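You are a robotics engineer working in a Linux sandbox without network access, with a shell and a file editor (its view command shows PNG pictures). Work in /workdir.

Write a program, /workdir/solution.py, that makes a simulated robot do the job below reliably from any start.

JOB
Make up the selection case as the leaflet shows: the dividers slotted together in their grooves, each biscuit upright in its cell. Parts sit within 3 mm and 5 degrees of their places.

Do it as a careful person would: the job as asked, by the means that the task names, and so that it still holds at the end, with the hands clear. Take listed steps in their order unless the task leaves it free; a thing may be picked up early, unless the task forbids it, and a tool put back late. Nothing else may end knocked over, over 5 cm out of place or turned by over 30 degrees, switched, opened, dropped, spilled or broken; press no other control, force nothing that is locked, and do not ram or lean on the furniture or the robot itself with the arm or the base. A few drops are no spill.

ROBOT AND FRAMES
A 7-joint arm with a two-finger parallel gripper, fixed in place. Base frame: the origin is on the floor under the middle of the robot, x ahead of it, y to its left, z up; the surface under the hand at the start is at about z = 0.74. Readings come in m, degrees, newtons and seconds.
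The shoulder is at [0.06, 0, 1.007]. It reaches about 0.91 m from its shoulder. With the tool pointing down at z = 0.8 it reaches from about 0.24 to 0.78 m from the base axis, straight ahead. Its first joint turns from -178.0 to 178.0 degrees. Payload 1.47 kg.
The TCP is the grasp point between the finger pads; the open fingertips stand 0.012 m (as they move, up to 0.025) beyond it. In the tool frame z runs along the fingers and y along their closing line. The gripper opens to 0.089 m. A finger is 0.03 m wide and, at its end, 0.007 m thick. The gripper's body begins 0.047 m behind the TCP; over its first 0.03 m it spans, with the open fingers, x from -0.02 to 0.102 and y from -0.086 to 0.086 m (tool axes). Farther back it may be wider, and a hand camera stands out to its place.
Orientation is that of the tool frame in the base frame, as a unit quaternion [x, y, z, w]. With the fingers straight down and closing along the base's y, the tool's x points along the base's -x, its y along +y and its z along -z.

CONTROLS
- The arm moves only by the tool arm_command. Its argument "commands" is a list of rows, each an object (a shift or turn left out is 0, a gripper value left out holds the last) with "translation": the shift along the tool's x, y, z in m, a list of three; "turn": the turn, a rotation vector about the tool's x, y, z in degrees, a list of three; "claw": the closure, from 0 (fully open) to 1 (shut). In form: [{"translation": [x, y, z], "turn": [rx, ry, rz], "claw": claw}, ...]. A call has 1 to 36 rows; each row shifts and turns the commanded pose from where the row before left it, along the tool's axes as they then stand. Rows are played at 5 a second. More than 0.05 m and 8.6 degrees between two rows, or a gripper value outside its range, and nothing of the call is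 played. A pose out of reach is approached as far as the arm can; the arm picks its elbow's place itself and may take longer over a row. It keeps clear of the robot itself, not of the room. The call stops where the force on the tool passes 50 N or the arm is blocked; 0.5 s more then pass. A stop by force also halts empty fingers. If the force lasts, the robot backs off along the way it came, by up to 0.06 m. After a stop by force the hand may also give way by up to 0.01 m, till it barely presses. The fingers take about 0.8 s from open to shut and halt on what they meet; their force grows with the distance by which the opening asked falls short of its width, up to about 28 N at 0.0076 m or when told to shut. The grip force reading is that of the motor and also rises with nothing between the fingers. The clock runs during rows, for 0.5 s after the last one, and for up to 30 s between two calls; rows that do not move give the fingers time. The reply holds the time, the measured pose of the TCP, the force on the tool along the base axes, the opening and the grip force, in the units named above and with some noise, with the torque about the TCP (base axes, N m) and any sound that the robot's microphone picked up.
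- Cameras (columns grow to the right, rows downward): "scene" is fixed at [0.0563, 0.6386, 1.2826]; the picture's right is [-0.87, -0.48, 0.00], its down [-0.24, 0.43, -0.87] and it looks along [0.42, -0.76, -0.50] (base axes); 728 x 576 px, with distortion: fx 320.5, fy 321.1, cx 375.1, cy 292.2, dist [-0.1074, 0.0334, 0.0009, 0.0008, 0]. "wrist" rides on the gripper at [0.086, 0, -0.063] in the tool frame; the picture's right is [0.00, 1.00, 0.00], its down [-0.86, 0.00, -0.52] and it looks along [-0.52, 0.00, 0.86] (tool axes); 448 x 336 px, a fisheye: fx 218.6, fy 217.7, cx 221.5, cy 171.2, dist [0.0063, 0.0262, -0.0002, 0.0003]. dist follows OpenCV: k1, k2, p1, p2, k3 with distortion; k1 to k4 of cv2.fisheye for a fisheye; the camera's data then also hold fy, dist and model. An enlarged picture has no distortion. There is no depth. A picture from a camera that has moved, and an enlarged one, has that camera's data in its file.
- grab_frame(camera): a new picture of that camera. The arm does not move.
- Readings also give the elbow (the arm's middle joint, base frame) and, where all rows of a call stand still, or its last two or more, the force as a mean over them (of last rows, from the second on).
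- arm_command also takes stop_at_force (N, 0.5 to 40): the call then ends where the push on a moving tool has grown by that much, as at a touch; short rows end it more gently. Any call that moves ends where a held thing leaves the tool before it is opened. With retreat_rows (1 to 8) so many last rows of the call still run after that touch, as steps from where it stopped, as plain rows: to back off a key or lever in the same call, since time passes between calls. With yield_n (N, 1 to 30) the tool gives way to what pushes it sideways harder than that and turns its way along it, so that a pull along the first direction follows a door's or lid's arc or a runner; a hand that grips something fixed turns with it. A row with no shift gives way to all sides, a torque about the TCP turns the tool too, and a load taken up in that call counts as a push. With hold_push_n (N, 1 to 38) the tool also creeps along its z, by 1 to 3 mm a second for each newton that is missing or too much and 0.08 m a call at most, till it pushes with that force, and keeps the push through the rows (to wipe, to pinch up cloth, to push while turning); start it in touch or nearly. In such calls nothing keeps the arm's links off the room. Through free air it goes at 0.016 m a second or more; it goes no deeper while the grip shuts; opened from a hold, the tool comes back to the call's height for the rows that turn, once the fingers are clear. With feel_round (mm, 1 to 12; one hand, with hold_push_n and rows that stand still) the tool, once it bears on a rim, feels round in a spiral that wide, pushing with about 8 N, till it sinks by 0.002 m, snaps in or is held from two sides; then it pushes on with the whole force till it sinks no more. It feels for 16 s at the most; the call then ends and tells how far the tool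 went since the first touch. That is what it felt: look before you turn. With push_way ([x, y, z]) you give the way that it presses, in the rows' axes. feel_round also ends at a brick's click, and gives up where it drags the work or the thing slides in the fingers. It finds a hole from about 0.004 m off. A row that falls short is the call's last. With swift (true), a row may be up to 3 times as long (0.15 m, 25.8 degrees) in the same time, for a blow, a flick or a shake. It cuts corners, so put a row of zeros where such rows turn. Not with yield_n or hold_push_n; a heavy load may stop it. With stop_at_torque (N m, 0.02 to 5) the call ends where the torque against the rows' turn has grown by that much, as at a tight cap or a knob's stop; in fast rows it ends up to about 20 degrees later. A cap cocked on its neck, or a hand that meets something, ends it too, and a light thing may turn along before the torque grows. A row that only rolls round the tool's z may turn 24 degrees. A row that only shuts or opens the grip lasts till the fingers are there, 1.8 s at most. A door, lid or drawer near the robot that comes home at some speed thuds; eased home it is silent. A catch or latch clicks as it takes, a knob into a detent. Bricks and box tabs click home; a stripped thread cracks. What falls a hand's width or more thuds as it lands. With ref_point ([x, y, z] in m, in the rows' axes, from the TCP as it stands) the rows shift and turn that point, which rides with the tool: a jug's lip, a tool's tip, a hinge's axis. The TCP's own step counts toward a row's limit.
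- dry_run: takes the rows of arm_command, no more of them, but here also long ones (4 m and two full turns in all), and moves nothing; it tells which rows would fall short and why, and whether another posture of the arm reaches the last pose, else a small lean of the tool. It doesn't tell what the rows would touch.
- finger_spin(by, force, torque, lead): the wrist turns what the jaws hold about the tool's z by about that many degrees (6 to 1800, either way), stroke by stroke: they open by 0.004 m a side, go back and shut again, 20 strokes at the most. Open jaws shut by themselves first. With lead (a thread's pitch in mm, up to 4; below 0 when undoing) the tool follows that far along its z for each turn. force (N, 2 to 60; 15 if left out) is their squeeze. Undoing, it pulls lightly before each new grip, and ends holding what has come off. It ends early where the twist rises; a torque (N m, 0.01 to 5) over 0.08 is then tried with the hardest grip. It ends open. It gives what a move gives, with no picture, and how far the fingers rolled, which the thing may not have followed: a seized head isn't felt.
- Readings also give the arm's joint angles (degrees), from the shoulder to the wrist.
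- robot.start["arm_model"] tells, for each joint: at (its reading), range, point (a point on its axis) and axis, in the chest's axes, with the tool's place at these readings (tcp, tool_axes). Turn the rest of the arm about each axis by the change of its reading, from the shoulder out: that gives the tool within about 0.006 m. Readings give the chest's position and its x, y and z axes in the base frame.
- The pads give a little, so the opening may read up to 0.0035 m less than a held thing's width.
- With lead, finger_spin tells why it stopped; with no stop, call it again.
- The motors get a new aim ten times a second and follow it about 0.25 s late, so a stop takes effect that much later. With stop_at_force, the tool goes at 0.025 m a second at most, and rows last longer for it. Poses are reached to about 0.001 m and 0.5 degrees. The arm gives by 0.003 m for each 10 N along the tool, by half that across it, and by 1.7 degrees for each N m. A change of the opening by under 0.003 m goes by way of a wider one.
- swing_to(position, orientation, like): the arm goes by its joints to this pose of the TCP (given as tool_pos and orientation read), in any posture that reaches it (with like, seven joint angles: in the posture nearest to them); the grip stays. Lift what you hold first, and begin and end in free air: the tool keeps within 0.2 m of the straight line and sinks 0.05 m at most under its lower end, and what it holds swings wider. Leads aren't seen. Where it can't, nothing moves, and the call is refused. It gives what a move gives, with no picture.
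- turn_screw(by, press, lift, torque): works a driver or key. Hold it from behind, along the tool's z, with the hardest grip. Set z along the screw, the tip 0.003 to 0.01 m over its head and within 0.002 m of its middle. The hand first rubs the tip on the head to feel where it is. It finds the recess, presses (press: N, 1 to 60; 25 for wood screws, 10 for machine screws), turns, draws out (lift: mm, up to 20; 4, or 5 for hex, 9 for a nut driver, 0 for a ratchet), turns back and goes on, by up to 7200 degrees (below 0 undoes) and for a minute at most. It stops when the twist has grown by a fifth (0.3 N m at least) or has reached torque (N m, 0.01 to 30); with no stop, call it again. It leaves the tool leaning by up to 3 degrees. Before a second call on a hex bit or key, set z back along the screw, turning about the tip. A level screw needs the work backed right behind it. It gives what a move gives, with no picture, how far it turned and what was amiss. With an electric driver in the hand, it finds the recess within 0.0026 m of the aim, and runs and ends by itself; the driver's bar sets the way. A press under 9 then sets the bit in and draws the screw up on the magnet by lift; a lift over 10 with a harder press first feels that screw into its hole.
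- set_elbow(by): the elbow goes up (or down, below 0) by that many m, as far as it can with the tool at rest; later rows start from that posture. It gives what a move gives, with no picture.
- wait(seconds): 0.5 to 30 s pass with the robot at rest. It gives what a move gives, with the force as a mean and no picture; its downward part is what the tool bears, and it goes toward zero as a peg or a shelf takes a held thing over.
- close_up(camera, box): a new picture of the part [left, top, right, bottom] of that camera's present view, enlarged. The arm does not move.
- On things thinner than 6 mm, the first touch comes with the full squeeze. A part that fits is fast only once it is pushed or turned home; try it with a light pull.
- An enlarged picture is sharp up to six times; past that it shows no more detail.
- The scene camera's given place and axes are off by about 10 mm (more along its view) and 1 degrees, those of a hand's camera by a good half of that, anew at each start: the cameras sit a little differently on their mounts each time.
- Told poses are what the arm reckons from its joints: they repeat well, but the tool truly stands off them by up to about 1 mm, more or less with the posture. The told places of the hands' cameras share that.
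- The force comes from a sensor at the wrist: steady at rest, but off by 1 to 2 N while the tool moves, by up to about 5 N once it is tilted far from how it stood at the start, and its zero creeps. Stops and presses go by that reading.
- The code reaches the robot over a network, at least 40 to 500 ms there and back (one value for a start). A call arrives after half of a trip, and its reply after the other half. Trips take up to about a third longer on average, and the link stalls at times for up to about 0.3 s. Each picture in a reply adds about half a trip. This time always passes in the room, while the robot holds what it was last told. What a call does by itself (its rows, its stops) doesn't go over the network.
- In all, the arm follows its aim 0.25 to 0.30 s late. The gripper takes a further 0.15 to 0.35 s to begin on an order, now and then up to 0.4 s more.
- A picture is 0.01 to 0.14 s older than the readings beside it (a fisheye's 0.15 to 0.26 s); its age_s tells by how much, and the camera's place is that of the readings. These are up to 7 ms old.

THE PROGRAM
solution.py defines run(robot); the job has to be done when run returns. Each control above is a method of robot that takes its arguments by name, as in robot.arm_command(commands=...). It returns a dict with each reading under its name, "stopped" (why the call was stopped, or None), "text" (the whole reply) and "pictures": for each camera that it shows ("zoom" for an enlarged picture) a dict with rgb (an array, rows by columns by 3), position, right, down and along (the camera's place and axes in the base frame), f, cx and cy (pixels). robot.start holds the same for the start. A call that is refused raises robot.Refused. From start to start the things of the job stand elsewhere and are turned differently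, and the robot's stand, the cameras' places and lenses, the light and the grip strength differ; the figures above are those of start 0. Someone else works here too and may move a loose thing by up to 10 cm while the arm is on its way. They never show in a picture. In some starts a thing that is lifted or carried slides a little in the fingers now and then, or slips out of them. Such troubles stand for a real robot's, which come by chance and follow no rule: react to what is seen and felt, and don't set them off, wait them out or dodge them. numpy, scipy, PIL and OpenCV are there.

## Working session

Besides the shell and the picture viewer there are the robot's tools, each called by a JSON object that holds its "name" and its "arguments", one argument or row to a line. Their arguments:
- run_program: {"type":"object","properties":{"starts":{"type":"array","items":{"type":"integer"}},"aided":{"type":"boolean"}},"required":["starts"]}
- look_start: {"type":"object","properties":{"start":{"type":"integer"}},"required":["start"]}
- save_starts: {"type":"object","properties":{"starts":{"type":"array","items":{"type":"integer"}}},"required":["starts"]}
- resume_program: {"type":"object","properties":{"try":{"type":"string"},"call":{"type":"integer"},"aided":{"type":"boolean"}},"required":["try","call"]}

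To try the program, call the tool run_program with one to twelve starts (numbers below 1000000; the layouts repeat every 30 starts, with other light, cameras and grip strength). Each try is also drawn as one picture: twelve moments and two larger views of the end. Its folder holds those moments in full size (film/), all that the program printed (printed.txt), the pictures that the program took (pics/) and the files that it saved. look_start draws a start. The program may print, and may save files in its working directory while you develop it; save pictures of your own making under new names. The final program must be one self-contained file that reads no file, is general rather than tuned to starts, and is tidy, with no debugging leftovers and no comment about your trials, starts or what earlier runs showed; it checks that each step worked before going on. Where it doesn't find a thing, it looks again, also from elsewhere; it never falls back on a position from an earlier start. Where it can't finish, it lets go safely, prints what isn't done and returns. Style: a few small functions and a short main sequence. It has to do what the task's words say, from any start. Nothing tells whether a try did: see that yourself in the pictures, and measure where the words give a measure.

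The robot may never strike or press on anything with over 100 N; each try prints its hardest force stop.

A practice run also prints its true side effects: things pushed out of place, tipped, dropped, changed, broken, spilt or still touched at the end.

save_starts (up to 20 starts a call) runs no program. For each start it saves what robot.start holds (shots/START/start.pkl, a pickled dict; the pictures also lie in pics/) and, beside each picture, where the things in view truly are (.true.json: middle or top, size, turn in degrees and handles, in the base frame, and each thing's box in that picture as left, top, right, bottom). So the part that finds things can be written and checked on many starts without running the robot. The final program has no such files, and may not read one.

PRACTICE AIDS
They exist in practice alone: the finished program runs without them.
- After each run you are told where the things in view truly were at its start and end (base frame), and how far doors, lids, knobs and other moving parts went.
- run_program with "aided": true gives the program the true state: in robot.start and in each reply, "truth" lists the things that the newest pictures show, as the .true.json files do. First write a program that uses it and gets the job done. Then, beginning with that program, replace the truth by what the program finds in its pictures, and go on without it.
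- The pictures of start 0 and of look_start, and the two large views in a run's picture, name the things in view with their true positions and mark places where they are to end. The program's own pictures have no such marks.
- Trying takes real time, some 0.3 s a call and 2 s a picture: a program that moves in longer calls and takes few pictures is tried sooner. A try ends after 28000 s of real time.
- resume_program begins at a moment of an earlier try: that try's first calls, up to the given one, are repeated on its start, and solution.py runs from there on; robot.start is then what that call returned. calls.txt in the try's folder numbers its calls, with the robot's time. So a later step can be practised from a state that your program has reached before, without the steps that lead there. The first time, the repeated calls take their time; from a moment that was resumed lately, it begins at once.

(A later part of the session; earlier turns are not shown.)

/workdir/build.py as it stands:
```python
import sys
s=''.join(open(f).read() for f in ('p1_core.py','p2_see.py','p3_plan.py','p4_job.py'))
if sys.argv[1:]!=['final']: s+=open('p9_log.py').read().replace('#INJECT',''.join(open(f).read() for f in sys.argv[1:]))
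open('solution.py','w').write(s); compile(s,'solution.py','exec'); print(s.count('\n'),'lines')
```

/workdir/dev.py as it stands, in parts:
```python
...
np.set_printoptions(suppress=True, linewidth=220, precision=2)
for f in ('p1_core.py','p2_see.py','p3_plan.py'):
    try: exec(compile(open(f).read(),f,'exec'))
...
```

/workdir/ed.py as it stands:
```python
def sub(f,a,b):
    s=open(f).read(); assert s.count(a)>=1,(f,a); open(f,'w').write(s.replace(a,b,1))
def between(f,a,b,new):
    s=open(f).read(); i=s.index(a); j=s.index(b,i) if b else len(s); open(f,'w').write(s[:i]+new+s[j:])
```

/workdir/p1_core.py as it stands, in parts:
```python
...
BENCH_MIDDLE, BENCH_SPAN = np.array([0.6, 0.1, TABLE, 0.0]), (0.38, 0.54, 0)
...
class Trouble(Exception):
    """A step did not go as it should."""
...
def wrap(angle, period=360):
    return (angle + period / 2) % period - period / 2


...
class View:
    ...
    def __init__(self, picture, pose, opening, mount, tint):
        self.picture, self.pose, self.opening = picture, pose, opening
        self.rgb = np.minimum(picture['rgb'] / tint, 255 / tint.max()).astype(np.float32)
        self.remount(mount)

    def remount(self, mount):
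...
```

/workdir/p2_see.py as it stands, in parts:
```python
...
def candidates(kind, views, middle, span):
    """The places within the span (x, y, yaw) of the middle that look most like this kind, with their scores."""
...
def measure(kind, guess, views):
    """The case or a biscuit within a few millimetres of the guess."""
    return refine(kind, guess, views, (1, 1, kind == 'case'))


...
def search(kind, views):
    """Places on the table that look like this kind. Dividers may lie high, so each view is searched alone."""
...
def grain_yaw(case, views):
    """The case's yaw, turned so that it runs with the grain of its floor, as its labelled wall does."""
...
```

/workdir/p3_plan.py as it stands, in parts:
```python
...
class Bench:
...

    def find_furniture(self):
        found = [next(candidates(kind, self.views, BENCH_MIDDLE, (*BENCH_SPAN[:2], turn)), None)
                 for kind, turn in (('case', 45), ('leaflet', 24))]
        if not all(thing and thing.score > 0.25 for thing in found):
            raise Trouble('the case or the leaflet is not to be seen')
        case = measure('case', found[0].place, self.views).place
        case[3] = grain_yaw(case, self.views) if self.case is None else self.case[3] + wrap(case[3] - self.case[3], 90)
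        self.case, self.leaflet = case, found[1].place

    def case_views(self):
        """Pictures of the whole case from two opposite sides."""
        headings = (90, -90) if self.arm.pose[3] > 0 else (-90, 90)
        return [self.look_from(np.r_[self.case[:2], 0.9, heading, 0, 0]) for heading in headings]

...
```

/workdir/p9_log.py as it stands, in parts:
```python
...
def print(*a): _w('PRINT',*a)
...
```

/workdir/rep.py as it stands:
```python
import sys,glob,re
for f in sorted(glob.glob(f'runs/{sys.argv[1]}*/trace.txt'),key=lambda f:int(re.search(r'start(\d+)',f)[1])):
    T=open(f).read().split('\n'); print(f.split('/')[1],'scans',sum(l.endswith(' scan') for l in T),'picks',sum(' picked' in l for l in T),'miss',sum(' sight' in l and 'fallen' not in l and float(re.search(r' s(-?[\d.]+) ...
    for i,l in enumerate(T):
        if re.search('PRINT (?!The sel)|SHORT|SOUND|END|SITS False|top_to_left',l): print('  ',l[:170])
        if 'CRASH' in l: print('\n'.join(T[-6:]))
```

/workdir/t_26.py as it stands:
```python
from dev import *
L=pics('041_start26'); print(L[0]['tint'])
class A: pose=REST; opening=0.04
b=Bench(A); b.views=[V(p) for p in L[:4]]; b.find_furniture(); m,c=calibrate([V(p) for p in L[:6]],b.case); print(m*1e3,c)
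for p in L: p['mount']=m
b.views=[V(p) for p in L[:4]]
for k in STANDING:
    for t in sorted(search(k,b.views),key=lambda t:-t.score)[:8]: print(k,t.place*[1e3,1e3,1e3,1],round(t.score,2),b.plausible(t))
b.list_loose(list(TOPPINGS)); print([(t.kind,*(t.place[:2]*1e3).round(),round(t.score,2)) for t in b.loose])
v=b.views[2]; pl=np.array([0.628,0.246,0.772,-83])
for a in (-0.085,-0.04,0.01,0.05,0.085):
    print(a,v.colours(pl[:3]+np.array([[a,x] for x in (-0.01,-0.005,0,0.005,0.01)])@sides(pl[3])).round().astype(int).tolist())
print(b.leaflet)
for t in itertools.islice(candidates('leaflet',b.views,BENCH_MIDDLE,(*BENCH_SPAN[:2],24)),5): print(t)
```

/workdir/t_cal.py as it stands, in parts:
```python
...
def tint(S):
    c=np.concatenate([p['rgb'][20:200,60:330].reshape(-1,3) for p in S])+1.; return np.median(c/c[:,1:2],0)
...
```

```bash
cd /workdir && cat > t_light.py <<'E'
import glob,cv2,numpy as np,re
R={}
for f in glob.glob('shots/*/pics/000_wrist.png')+glob.glob('runs/0[234]*/pics/000_wrist.png'):
    s=int(re.search(r'(\d+)/pics',f)[1]); im=cv2.imread(f)[...,::-1].astype(float); c=im[10:190,224:420].reshape(-1,3)+1
    g=im[10:190,224:420,1]; hp=g-cv2.GaussianBlur(g,(0,0),1.2)
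    G=im[...,1]; sharp=np.percentile(np.abs(cv2.Laplacian(cv2.GaussianBlur(G,(0,0),0.6),-1)),99.5)/np.percentile(np.abs(cv2.Laplacian(cv2.GaussianBlur(G,(0,0),2),-1)),99.5)
    R[s]=(np.percentile(c[:,1],75),np.median(c[:,0]/c[:,2]),np.median(c[:,1]/np.sqrt(c[:,0]*c[:,2])),np.median(np.abs(hp))/np.sqrt(np.median(g))*10,sharp)
S=np.array(list(R)); A=np.array(list(R.values())); print(len(S))
for k,n in enumerate(('bright','r/b','green','noise','sharp')):
    o=np.argsort(A[:,k]); print(n,np.percentile(A[:,k],[5,25,50,75,95]).round(2),'\n  low',' '.join('%d:%.3g'%(S[i],A[i,k]) for i in o[:7]),'\n  high',' '.join('%d:%.3g'%(S[i],A[i,k]) for i in o[::-1][:(14 if k==0 else 7)]))
o=np.argsort(A[:,0]); pick=list(S[o[::-1][:8]])+list(S[o[:4]])
ims=[cv2.resize(cv2.imread((glob.glob(f'shots/{s}/pics/000_wrist.png')+glob.glob(f'runs/*_start{s}/pics/000_wrist.png'))[0]),None,fx=.6,fy=.6) for s in pick]
cv2.imwrite('/tmp/a.png',np.vstack([np.hstack(ims[i:i+4]) for i in (0,4,8)]))
E
python3 t_light.py
```

```text
262
bright [ 94.05 107.   120.   133.75 163.  ] 
  low 362:78 316:87 169:87 318:88 78:89 379:90 305:90 
  high 188:209 423:197 26:193 122:191 324:188 16:183 4:177 380:177 448:175 13:170 425:168 453:164 449:164 312:163
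r/b [0.89 0.95 1.   1.05 1.15] 
  low 31:0.725 446:0.788 337:0.829 415:0.841 331:0.843 182:0.858 354:0.865 
  high 412:1.21 26:1.2 425:1.19 74:1.18 394:1.17 99:1.17 429:1.17
green [0.99 1.   1.01 1.02 1.04] 
  low 327:0.981 309:0.982 445:0.982 135:0.983 23:0.984 412:0.986 331:0.987 
  high 363:1.06 31:1.05 107:1.05 66:1.05 98:1.05 106:1.04 372:1.04
noise [0.49 0.66 0.92 1.21 1.58] 
  low 29:0.394 96:0.408 101:0.435 151:0.453 360:0.462 336:0.464 403:0.468 
  high 128:1.72 395:1.7 389:1.7 427:1.7 92:1.68 333:1.65 65:1.64
sharp [3.04 3.72 4.3  5.08 6.23] 
  low 94:2.76 422:2.81 348:2.82 352:2.84 322:2.86 18:2.89 419:2.93 
  high 301:6.95 313:6.85 458:6.69 417:6.63 328:6.61 446:6.55 370:6.43
```

View /tmp/a.png

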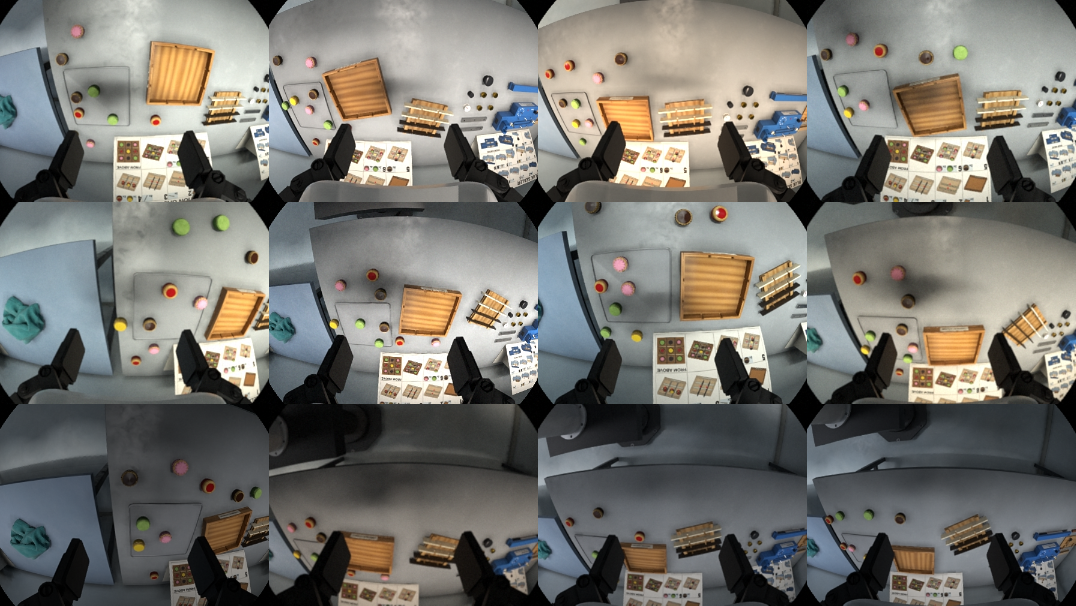

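```bash
cd /workdir && python3 - <<'E'
from ed import *
between('p3_plan.py','    def find_furniture','    def case_views','''    def spot(self, kind, middle, span):
        thing = next(candidates(kind, self.views, middle, span), None)
        if thing is None or thing.score < 0.2:
            raise Trouble(f'the {kind} is not to be seen')
        return thing.place

    def find_furniture(self):
        """Finds the case, and the leaflet that stands beyond it."""
        case = measure('case', self.spot('case', BENCH_MIDDLE, (*BENCH_SPAN[:2], 45)), self.views).place
        case[3] = grain_yaw(case, self.views) if self.case is None else self.case[3] + wrap(case[3] - self.case[3], 90)
        self.leaflet = self.spot('leaflet', np.r_[case[0] + 0.3, BENCH_MIDDLE[1:]], (0.25, BENCH_SPAN[1], 24))
        self.case = case

''')
sub('p1_core.py','''        self.rgb = np.minimum(picture['rgb'] / tint, 255 / tint.max()).astype(np.float32)
''','''        self.rgb = np.minimum(picture['rgb'] / tint, 255 / tint.max()).astype(np.float32)
        self.rgb += 3 * np.maximum(self.rgb.min(-1, keepdims=True) - 230 / tint.max(), 0)  # what burns out is brighter
''')
E
sed -i 's/print(\[(t.kind,\*(t.place\[:2\]\*1e3).round(),round(t.score,2)) for t in b.loose\])/print(" ".join("%s(%.2f,%.2f)%.2f"%(t.kind[:3],*t.place[:2],t.score) for t in b.loose))/; /^v=b.views/,$d' t_26.py; echo 'print(b.leaflet)' >> t_26.py; python3 t_26.py
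```

```text
[1.08 1.   0.9 ]
[ 0.53  8.53 -3.97  1.31 -9.15 -0.89] [ 0.65  0.02  0.74 90.86]
cream [ 866.   -136.07  748.     10.  ] 0.4 False
cream [628.   245.48 748.   -82.  ] 0.38 True
cream [598.    91.48 748.   -90.  ] 0.36 True
cream [668.    65.08 748.   -90.  ] 0.35 True
cream [588.   241.48 748.   -84.  ] 0.31 True
cream [580.   306.22 748.   -86.  ] 0.28 True
cream [618.   312.22 748.   -82.  ] 0.27 True
cream [662.   -80.07 748.     0.  ] 0.26 False
black [704.   255.48 748.   -82.  ] 0.67 True
black [666.   253.48 748.   -84.  ] 0.61 True
black [562.    29.08 748.   -90.  ] 0.47 False
black [ 534.   -250.07  748.     90.  ] 0.47 True
black [ 636.   -350.07  748.      0.  ] 0.4 True
black [652.   -94.07 748.     0.  ] 0.39 True
black [ 650.   -146.07  748.      0.  ] 0.36 True
black [636.   103.08 748.     2.  ] 0.35 True
lem(0.68,-0.25)0.53 lem(0.62,0.19)0.11 lem(0.64,0.30)0.11 jam(0.43,-0.31)0.59 jam(0.41,-0.18)0.57 cho(0.57,-0.28)0.47 cho(0.41,0.04)0.45 pis(0.57,-0.20)0.58 pis(0.81,-0.28)0.53 gem(0.47,-0.06)0.44
[0.79 0.06 0.74 1.5 ]
```

```bash
cd /workdir && python3 build.py
```

```text
1234 lines
```

{"name": "run_program", "arguments": {
  "starts": [26,423,324,380,425,362,446,412],
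  "aided": true
}}

```text
start 26: the program ran to its end; ended at 810 s after 486 calls; force stops 0; side effects: none; picture: runs/050_start26/film.png
truly, at the start (base frame, m): selection case middle [0.65, 0.018, 0.755], turned -89.0 degrees; cream divider middle [0.588, 0.242, 0.76], turned -83.0 degrees; cream divider middle [0.628, 0.246, 0.76], turned -83.0 degrees; black divider middle [0.667, 0.251, 0.76], turned -83.0 degrees; black divider middle [0.707, 0.256, 0.76], turned -83.0 degrees; iced gem middle [0.674, -0.172, 0.757], turned -78.0 degrees; chocolate cup middle [0.411, 0.039, 0.754], turned 117.0 degrees; pistachio macaron middle [0.572, -0.203, 0.757], turned 143.0 degrees; jam drop middle [0.411, -0.177, 0.754], turned 151.0 degrees; lemon round middle [0.682, -0.256, 0.757], turned 59.0 degrees; jam drop middle [0.431, -0.307, 0.754], turned -104.0 degrees; pistachio macaron middle [0.816, -0.283, 0.754], turned -163.0 degrees; chocolate cup middle [0.57, -0.285, 0.757], turned 58.0 degrees; iced gem middle [0.47, -0.059, 0.754], turned 15.0 degrees; divider rack middle [0.648, 0.249, 0.748], turned -83.0 degrees; fuse cap middle [0.578, 0.411, 0.751], turned 90.0 degrees
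truly, at the end (base frame, m): selection case middle [0.649, 0.017, 0.755], turned -89.0 degrees; cream divider middle [0.618, 0.017, 0.758], turned -89.0 degrees; cream divider middle [0.681, 0.017, 0.758], turned -89.0 degrees; black divider middle [0.65, -0.014, 0.758], turned 1.0 degrees; black divider middle [0.649, 0.048, 0.758], turned 0.0 degrees; iced gem middle [0.712, -0.043, 0.759], turned -78.0 degrees; chocolate cup middle [0.71, 0.019, 0.759], turned 118.0 degrees; pistachio macaron middle [0.588, -0.046, 0.759], turned 143.0 degrees; jam drop middle [0.649, 0.078, 0.759], turned 150.0 degrees; lemon round middle [0.649, 0.019, 0.759], turned 128.0 degrees; jam drop middle [0.65, -0.045, 0.759], turned -104.0 degrees; pistachio macaron middle [0.71, 0.08, 0.759], turned -165.0 degrees; chocolate cup middle [0.587, 0.017, 0.759], turned 101.0 degrees; iced gem middle [0.587, 0.079, 0.759], turned 13.0 degrees; baking tray middle [0.643, -0.252, 0.744], turned -90.0 degrees; selection leaflet middle [0.879, 0.059, 0.873], turned -89.0 degrees

start 423: the program ran to its end; ended at 624 s after 368 calls; force stops 0; side effects: none; picture: runs/050_start423/film.png
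truly, at the start (base frame, m): selection case middle [0.521, 0.055, 0.755], turned -80.0 degrees; cream divider middle [0.585, 0.308, 0.76], turned -103.0 degrees; cream divider middle [0.624, 0.299, 0.76], turned -103.0 degrees; black divider middle [0.663, 0.29, 0.76], turned -103.0 degrees; black divider middle [0.702, 0.281, 0.76], turned -103.0 degrees; iced gem middle [0.594, -0.185, 0.757], turned 3.0 degrees; chocolate cup middle [0.52, -0.132, 0.757], turned 127.0 degrees; pistachio macaron middle [0.671, -0.114, 0.757], turned -133.0 degrees; jam drop middle [0.804, -0.249, 0.754], turned -8.0 degrees; lemon round middle [0.546, -0.256, 0.757], turned -115.0 degrees; jam drop middle [0.689, -0.026, 0.754], turned -131.0 degrees; pistachio macaron middle [0.575, -0.338, 0.754], turned 118.0 degrees; chocolate cup middle [0.365, -0.284, 0.754], turned 36.0 degrees; iced gem middle [0.397, -0.108, 0.754], turned 75.0 degrees; divider rack middle [0.643, 0.294, 0.748], turned -103.0 degrees; fuse cap middle [0.528, 0.461, 0.751], turned 90.0 degrees
truly, at the end (base frame, m): selection case middle [0.521, 0.056, 0.755], turned -80.0 degrees; cream divider middle [0.49, 0.05, 0.758], turned -80.0 degrees; cream divider middle [0.552, 0.061, 0.758], turned -80.0 degrees; black divider middle [0.527, 0.026, 0.758], turned -170.0 degrees; black divider middle [0.516, 0.086, 0.758], turned -170.0 degrees; iced gem middle [0.449, 0.107, 0.759], turned 13.0 degrees; chocolate cup middle [0.461, 0.046, 0.759], turned -161.0 degrees; pistachio macaron middle [0.472, -0.017, 0.759], turned -122.0 degrees; jam drop middle [0.51, 0.118, 0.759], turned -6.0 degrees; lemon round middle [0.522, 0.056, 0.759], turned -55.0 degrees; jam drop middle [0.533, -0.005, 0.759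], turned -120.0 degrees; pistachio macaron middle [0.571, 0.128, 0.759], turned 130.0 degrees; chocolate cup middle [0.582, 0.068, 0.759], turned 45.0 degrees; iced gem middle [0.594, 0.006, 0.759], turned 87.0 degrees; baking tray middle [0.593, -0.202, 0.744], turned -90.0 degrees; selection leaflet middle [0.869, 0.04, 0.873], turned -88.0 degrees

start 324: the program ran to its end; ended at 735 s after 431 calls; force stops 0; side effects: none; picture: runs/050_start324/film.png
truly, at the start (base frame, m): selection case middle [0.606, 0.156, 0.755], turned -91.0 degrees; cream divider middle [0.556, 0.406, 0.76], turned -90.0 degrees; cream divider middle [0.596, 0.406, 0.76], turned -90.0 degrees; black divider middle [0.636, 0.406, 0.76], turned -90.0 degrees; black divider middle [0.676, 0.407, 0.76], turned -90.0 degrees; iced gem middle [0.553, -0.017, 0.757], turned -157.0 degrees; chocolate cup middle [0.63, -0.163, 0.757], turned -17.0 degrees; pistachio macaron middle [0.357, -0.107, 0.754], turned -45.0 degrees; jam drop middle [0.826, -0.2, 0.754], turned -32.0 degrees; lemon round middle [0.633, -0.25, 0.754], turned 67.0 degrees; jam drop middle [0.518, -0.118, 0.757], turned -167.0 degrees; pistachio macaron middle [0.327, 0.0, 0.754], turned 21.0 degrees; chocolate cup middle [0.396, 0.136, 0.754], turned 104.0 degrees; iced gem middle [0.753, -0.136, 0.754], turned 84.0 degrees; baking tray middle [0.593, -0.102, 0.744], turned -90.0 degrees
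truly, at the end (base frame, m): selection case middle [0.605, 0.156, 0.755], turned -91.0 degrees; cream divider middle [0.574, 0.156, 0.758], turned -91.0 degrees; cream divider middle [0.636, 0.155, 0.758], turned -91.0 degrees; black divider middle [0.605, 0.124, 0.758], turned -1.0 degrees; black divider middle [0.606, 0.187, 0.758], turned 179.0 degrees; iced gem middle [0.667, 0.092, 0.759], turned -159.0 degrees; chocolate cup middle [0.668, 0.154, 0.759], turned -16.0 degrees; pistachio macaron middle [0.669, 0.217, 0.759], turned -47.0 degrees; jam drop middle [0.606, 0.094, 0.759], turned 10.0 degrees; lemon round middle [0.606, 0.155, 0.759], turned 66.0 degrees; jam drop middle [0.606, 0.218, 0.759], turned -169.0 degrees; pistachio macaron middle [0.541, 0.096, 0.759], turned 19.0 degrees; chocolate cup middle [0.544, 0.156, 0.759], turned 101.0 degrees; iced gem middle [0.543, 0.218, 0.759], turned 82.0 degrees; baking tray middle [0.593, -0.102, 0.744], turned -90.0 degrees

start 380: the program ran to its end; ended at 536 s after 348 calls; force stops 0; side effects: none; picture: runs/050_start380/film.png
truly, at the start (base frame, m): selection case middle [0.662, 0.183, 0.755], turned -88.0 degrees; cream divider middle [0.528, 0.5, 0.76], turned -128.0 degrees; cream divider middle [0.56, 0.476, 0.76], turned -128.0 degrees; black divider middle [0.592, 0.452, 0.76], turned -128.0 degrees; black divider middle [0.624, 0.427, 0.76], turned -128.0 degrees; iced gem middle [0.377, 0.025, 0.754], turned 137.0 degrees; chocolate cup middle [0.461, 0.043, 0.754], turned -131.0 degrees; pistachio macaron middle [0.733, 0.001, 0.757], turned -144.0 degrees; jam drop middle [0.384, -0.096, 0.754], turned 1.0 degrees; lemon round middle [0.703,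 -0.189, 0.754], turned 54.0 degrees; jam drop middle [0.869, -0.067, 0.754], turned -75.0 degrees; pistachio macaron middle [0.608, -0.126, 0.757], turned 130.0 degrees; chocolate cup middle [0.567, 0.008, 0.757], turned -70.0 degrees; iced gem middle [0.66, 0.033, 0.757], turned -75.0 degrees; baking tray middle [0.643, -0.052, 0.744], turned -90.0 degrees
truly, at the end (base frame, m): selection case middle [0.663, 0.182, 0.755], turned -88.0 degrees; cream divider middle [0.632, 0.181, 0.758], turned -88.0 degrees; cream divider middle [0.694, 0.183, 0.758], turned -88.0 degrees; black divider middle [0.664, 0.151, 0.758], turned -178.0 degrees; black divider middle [0.662, 0.213, 0.758], turned -178.0 degrees; iced gem middle [0.598, 0.241, 0.759], turned 139.0 degrees; chocolate cup middle [0.725, 0.185, 0.759], turned -128.0 degrees; pistachio macaron middle [0.723, 0.247, 0.759], turned -142.0 degrees; jam drop middle [0.66, 0.243, 0.759], turned 4.0 degrees; lemon round middle [0.663, 0.182, 0.759], turned 117.0 degrees; jam drop middle [0.665, 0.12, 0.759], turned -32.0 degrees; pistachio macaron middle [0.603, 0.117, 0.759], turned 131.0 degrees; chocolate cup middle [0.601, 0.18, 0.759], turned -69.0 degrees; iced gem middle [0.727, 0.122, 0.759], turned -74.0 degrees; baking tray middle [0.643, -0.052, 0.744], turned -90.0 degrees

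start 425: the program ran to its end; ended at 653 s after 405 calls; force stops 0; side effects: none; picture: runs/050_start425/film.png
truly, at the start (base frame, m): selection case middle [0.596, 0.208, 0.755], turned -90.0 degrees; cream divider middle [0.468, 0.462, 0.76], turned -97.0 degrees; cream divider middle [0.508, 0.457, 0.76], turned -97.0 degrees; black divider middle [0.548, 0.453, 0.76], turned -97.0 degrees; black divider middle [0.588, 0.448, 0.76], turned -97.0 degrees; iced gem middle [0.439, 0.187, 0.754], turned 117.0 degrees; chocolate cup middle [0.331, 0.026, 0.754], turned 0.0 degrees; pistachio macaron middle [0.852, -0.17, 0.754], turned -107.0 degrees; jam drop middle [0.563, -0.135, 0.757], turned -44.0 degrees; lemon round middle [0.69, -0.106, 0.757], turned -84.0 degrees; jam drop middle [0.363, 0.123, 0.754], turned 131.0 degrees; pistachio macaron middle [0.669, 0.03, 0.757], turned 11.0 degrees; chocolate cup middle [0.521, -0.009, 0.757], turned 5.0 degrees; iced gem middle [0.419, -0.05, 0.754], turned 12.0 degrees; baking tray middle [0.594, -0.045, 0.744], turned -90.0 degrees
truly, at the end (base frame, m): selection case middle [0.595, 0.207, 0.755], turned -90.0 degrees; cream divider middle [0.564, 0.207, 0.758], turned -90.0 degrees; cream divider middle [0.627, 0.207, 0.758], turned -90.0 degrees; black divider middle [0.595, 0.176, 0.758], turned 180.0 degrees; black divider middle [0.595, 0.238, 0.758], turned -180.0 degrees; iced gem middle [0.658, 0.145, 0.759], turned 118.0 degrees; chocolate cup middle [0.657, 0.208, 0.759], turned 0.0 degrees; jam drop middle [0.595, 0.269, 0.759], turned -44.0 degrees; lemon round middle [0.596, 0.207, 0.759], turned -81.0 degrees; jam drop middle [0.596, 0.145, 0.759],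 turned -159.0 degrees; pistachio macaron middle [0.533, 0.145, 0.759], turned 12.0 degrees; chocolate cup middle [0.534, 0.207, 0.759], turned 6.0 degrees; iced gem middle [0.533, 0.269, 0.759], turned 12.0 degrees; baking tray middle [0.594, -0.045, 0.744], turned -90.0 degrees

start 362: the program ran to its end; ended at 658 s after 368 calls; force stops 0; side effects: none; picture: runs/050_start362/film.png
truly, at the start (base frame, m): selection case middle [0.611, 0.048, 0.755], turned -78.0 degrees; cream divider middle [0.566, 0.282, 0.76], turned -85.0 degrees; cream divider middle [0.606, 0.286, 0.76], turned -85.0 degrees; black divider middle [0.645, 0.289, 0.76], turned -85.0 degrees; black divider middle [0.685, 0.293, 0.76], turned -85.0 degrees; iced gem middle [0.369, -0.186, 0.754], turned -41.0 degrees; chocolate cup middle [0.398, -0.309, 0.754], turned -53.0 degrees; pistachio macaron middle [0.536, -0.273, 0.757], turned 110.0 degrees; jam drop middle [0.415, -0.095, 0.754], turned 74.0 degrees; lemon round middle [0.63, -0.284, 0.757], turned -7.0 degrees; jam drop middle [0.856, -0.209, 0.754], turned 109.0 degrees; pistachio macaron middle [0.428, 0.124, 0.754], turned -31.0 degrees; chocolate cup middle [0.443, 0.034, 0.754], turned 13.0 degrees; iced gem middle [0.596, -0.198, 0.757], turned 102.0 degrees; baking tray middle [0.593, -0.202, 0.744], turned -90.0 degrees
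truly, at the end (base frame, m): selection case middle [0.608, 0.048, 0.755], turned -77.0 degrees; cream divider middle [0.577, 0.041, 0.758], turned -77.0 degrees; cream divider middle [0.639, 0.054, 0.758], turned -77.0 degrees; black divider middle [0.615, 0.018, 0.758], turned -167.0 degrees; black divider middle [0.601, 0.077, 0.758], turned 13.0 degrees; iced gem middle [0.682, 0.0, 0.759], turned 30.0 degrees; chocolate cup middle [0.668, 0.063, 0.759], turned 21.0 degrees; pistachio macaron middle [0.656, 0.123, 0.759], turned 123.0 degrees; jam drop middle [0.594, 0.108, 0.759], turned 89.0 degrees; lemon round middle [0.608, 0.047, 0.759], turned 68.0 degrees; jam drop middle [0.621, -0.013, 0.759], turned 120.0 degrees; pistachio macaron middle [0.561, -0.028, 0.759], turned -20.0 degrees; chocolate cup middle [0.548, 0.035, 0.759], turned 4.0 degrees; iced gem middle [0.532, 0.095, 0.759], turned 114.0 degrees; baking tray middle [0.593, -0.202, 0.744], turned -90.0 degrees; selection leaflet middle [0.848, 0.055, 0.873], turned -90.0 degrees

start 446: the program ran to its end; ended at 857 s after 439 calls; force stops 0; side effects: none; picture: runs/050_start446/film.png
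truly, at the start (base frame, m): selection case middle [0.65, 0.018, 0.755], turned -89.0 degrees; cream divider middle [0.588, 0.241, 0.76], turned -83.0 degrees; cream divider middle [0.628, 0.246, 0.76], turned -83.0 degrees; black divider middle [0.667, 0.251, 0.76], turned -83.0 degrees; black divider middle [0.707, 0.256, 0.76], turned -83.0 degrees; iced gem middle [0.674, -0.172, 0.757], turned -79.0 degrees; chocolate cup middle [0.411, 0.039, 0.754], turned 117.0 degrees; pistachio macaron middle [0.572, -0.203, 0.757], turned 143.0 degrees; jam drop middle [0.411, -0.177, 0.754], turned 151.0 degrees; lemon round middle [0.682, -0.256, 0.757], turned 59.0 degrees; jam drop middle [0.431, -0.307, 0.754], turned -104.0 degrees; pistachio macaron middle [0.816, -0.284, 0.754], turned -163.0 degrees; chocolate cup middle [0.57, -0.285, 0.757], turned 58.0 degrees; iced gem middle [0.47, -0.059, 0.754], turned 15.0 degrees; fuse cap middle [0.578, 0.411, 0.751], turned 90.0 degrees; palm grip middle [0.518, 0.471, 0.753], turned 90.0 degrees
truly, at the end (base frame, m): selection case middle [0.65, 0.018, 0.755], turned -89.0 degrees; cream divider middle [0.618, 0.017, 0.758], turned -89.0 degrees; cream divider middle [0.681, 0.018, 0.758], turned -89.0 degrees; black divider middle [0.65, -0.013, 0.758], turned 1.0 degrees; black divider middle [0.649, 0.049, 0.758], turned 1.0 degrees; iced gem middle [0.587, 0.079, 0.759], turned -77.0 degrees; chocolate cup middle [0.588, 0.017, 0.759], turned 119.0 degrees; pistachio macaron middle [0.588, -0.046, 0.759], turned 149.0 degrees; jam drop middle [0.649, 0.08, 0.759], turned 151.0 degrees; lemon round middle [0.649, 0.018, 0.759], turned 141.0 degrees; jam drop middle [0.651, -0.044, 0.759], turned -102.0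 degrees; pistachio macaron middle [0.711, 0.081, 0.759], turned -162.0 degrees; chocolate cup middle [0.711, 0.019, 0.759], turned 58.0 degrees; iced gem middle [0.713, -0.044, 0.759], turned 14.0 degrees; baking tray middle [0.643, -0.252, 0.744], turned -90.0 degrees; selection leaflet middle [0.879, 0.059, 0.873], turned -89.0 degrees

start 412: the program ran to its end; ended at 626 s after 345 calls; force stops 0; side effects: none; picture: runs/050_start412/film.png
truly, at the start (base frame, m): selection case middle [0.635, 0.26, 0.755], turned -88.0 degrees; cream divider middle [0.506, 0.489, 0.76], turned -84.0 degrees; cream divider middle [0.546, 0.493, 0.76], turned -84.0 degrees; black divider middle [0.586, 0.497, 0.76], turned -84.0 degrees; black divider middle [0.626, 0.501, 0.76], turned -84.0 degrees; iced gem middle [0.688, 0.038, 0.757], turned 43.0 degrees; chocolate cup middle [0.379, 0.135, 0.754], turned 81.0 degrees; pistachio macaron middle [0.366, 0.027, 0.754], turned -42.0 degrees; jam drop middle [0.318, -0.058, 0.754], turned -156.0 degrees; lemon round middle [0.855, -0.044, 0.754], turned -12.0 degrees; jam drop middle [0.417, 0.301, 0.754], turned -3.0 degrees; pistachio macaron middle [0.585, 0.07, 0.757], turned 107.0 degrees; chocolate cup middle [0.568, -0.004, 0.757], turned -114.0 degrees; iced gem middle [0.437, 0.241, 0.754], turned 99.0 degrees; baking tray middle [0.593, -0.002, 0.744], turned -90.0 degrees
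truly, at the end (base frame, m): selection case middle [0.637, 0.26, 0.755], turned -88.0 degrees; cream divider middle [0.606, 0.258, 0.758], turned -88.0 degrees; cream divider middle [0.668, 0.26, 0.758], turned -88.0 degrees; black divider middle [0.638, 0.228, 0.758], turned -178.0 degrees; black divider middle [0.636, 0.29, 0.758], turned -178.0 degrees; iced gem middle [0.7, 0.199, 0.759], turned 44.0 degrees; chocolate cup middle [0.7, 0.261, 0.759], turned 81.0 degrees; pistachio macaron middle [0.698, 0.324, 0.759], turned -39.0 degrees; jam drop middle [0.637, 0.322, 0.759], turned -154.0 degrees; lemon round middle [0.637, 0.26, 0.759], turned 37.0 degrees; jam drop middle [0.639, 0.197, 0.759], turned -3.0 degrees; pistachio macaron middle [0.578, 0.196, 0.759], turned 108.0 degrees; chocolate cup middle [0.576, 0.258, 0.759], turned -114.0 degrees; iced gem middle [0.574, 0.319, 0.759], turned 102.0 degrees; baking tray middle [0.594, -0.002, 0.744], turned -90.0 degrees
```

```bash
cd /workdir; python3 rep.py 042 | cut -c1-140
```

```text
(no output)
```

```bash
cd /workdir && python3 rep.py 050 | head -120
```

```text
050_start26 scans 8 picks 15 miss 18
    475.0 SOUND 2, -0.0002, 1.0]]
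    476.7 PRINT chocolate biscuit for place (0, 1): stopped in row 7: the held thing left the tool; the commanded pose is now the measured one
    809.5 END [0.5 1.1 0.5 0.5 2.  0.1 1.5 1.1 1.4 0.1 0.1 1.5 0.9] tilt 0.0 cpu 79
050_start324 scans 4 picks 15 miss 11
    334.6 PRINT jam biscuit for place (-1, 0): the fingers did not get hold of it
    428.8   SITS False jam [-0.5  2.8 -2.9] s0.37
    722.3   SITS False pistachio [1.7 1.5 0. ] s0.35
    734.8 END [0.5 0.5 0.5 1.1 1.4 2.1 0.1 1.5 1.4 1.3 0.9 1.5 1.4] tilt 0.0 cpu 54
050_start362 scans 1 picks 15 miss 0
    239.6   SITS False lemon [-0.   2.7 -0.2] s0.49
    640.0   SITS False pistachio [-2.   1.1  0. ] s0.33
    657.5 END [0.8 1.3 1.2 0.2 1.  1.1 0.4 1.  1.1 1.7 1.7 1.7 1.6] tilt 0.0 cpu 19
050_start380 scans 1 picks 14 miss 0
    536.1 END [0.1 0.1 0.1 0.1 0.  0.2 1.3 0.2 0.8 0.9 0.9 1.2 0.2] tilt 0.0 cpu 19
050_start412 scans 1 picks 14 miss 0
    625.2 END [0.9 1.1 1.  1.  0.  1.1 2.2 1.  1.6 0.8 1.2 1.4 1.6] tilt 0.0 cpu 19
050_start423 scans 3 picks 13 miss 3
    623.2 END [0.8 0.6 0.7 0.8 1.  1.2 1.  1.3 1.2 1.7 0.3 0.7 1.2] tilt 0.0 cpu 43
050_start425 scans 3 picks 16 miss 1
     88.2 PRINT cream divider for place (0, -0.5): stopped in row 1: the held thing left the tool; the commanded pose is now the measured one
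    652.7 END [0.  1.  0.  0.  1.  1.  0.  1.  1.  0.  1.4 0.  1. ] tilt 0.0 cpu 45
050_start446 scans 5 picks 16 miss 0
    281.1 PRINT jam biscuit for place (-1, 0): stopped in row 5: the held thing left the tool; the commanded pose is now the measured one
    312.4   SITS False jam [-1.6 -1.3  0.4] s0.45
    510.3   SITS False pistachio [2.  0.8 0. ] s0.39
    524.1 PRINT pistachio biscuit for place (-1, 1): the fingers did not get hold of it
    552.0   SITS False pistachio [ 1.7 -3.8  4.5] s0.34
    603.1 PRINT pistachio biscuit for place (1, -1): the fingers did not get hold of it
    775.5 PRINT gem biscuit for place (-1, -1): stopped in row 5: the held thing left the tool; the commanded pose is now the measured one
    855.8 END [1.1 0.5 0.5 0.5 1.  0.1 0.1 0.1 1.  1.4 0.1 0.1 1.1] tilt 0.0 cpu 38
```

```bash
cd /workdir && wc -l p1_core.py p2_see.py p3_plan.py p4_job.py && cat build.py && cat rep.py
```

```text
  141 p1_core.py
  324 p2_see.py
  353 p3_plan.py
  345 p4_job.py
 1163 total
import sys
s=''.join(open(f).read() for f in ('p1_core.py','p2_see.py','p3_plan.py','p4_job.py'))
if sys.argv[1:]!=['final']: s+=open('p9_log.py').read().replace('#INJECT',''.join(open(f).read() for f in sys.argv[1:]))
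open('solution.py','w').write(s); compile(s,'solution.py','exec'); print(s.count('\n'),'lines')
import sys,glob,re
for f in sorted(glob.glob(f'runs/{sys.argv[1]}*/trace.txt'),key=lambda f:int(re.search(r'start(\d+)',f)[1])):
    T=open(f).read().split('\n'); print(f.split('/')[1],'scans',sum(l.endswith(' scan') for l in T),'picks',sum(' picked' in l for l in T),'miss',sum(' sight' in l and 'fallen' not in l and float(re.search(r' s(-?[\d.]+)',l[14:])[1])<0.18 for l in T))
    for i,l in enumerate(T):
        if re.search('PRINT (?!The sel)|SHORT|SOUND|END|SITS False|top_to_left',l): print('  ',l[:170])
        if 'CRASH' in l: print('\n'.join(T[-6:]))
```

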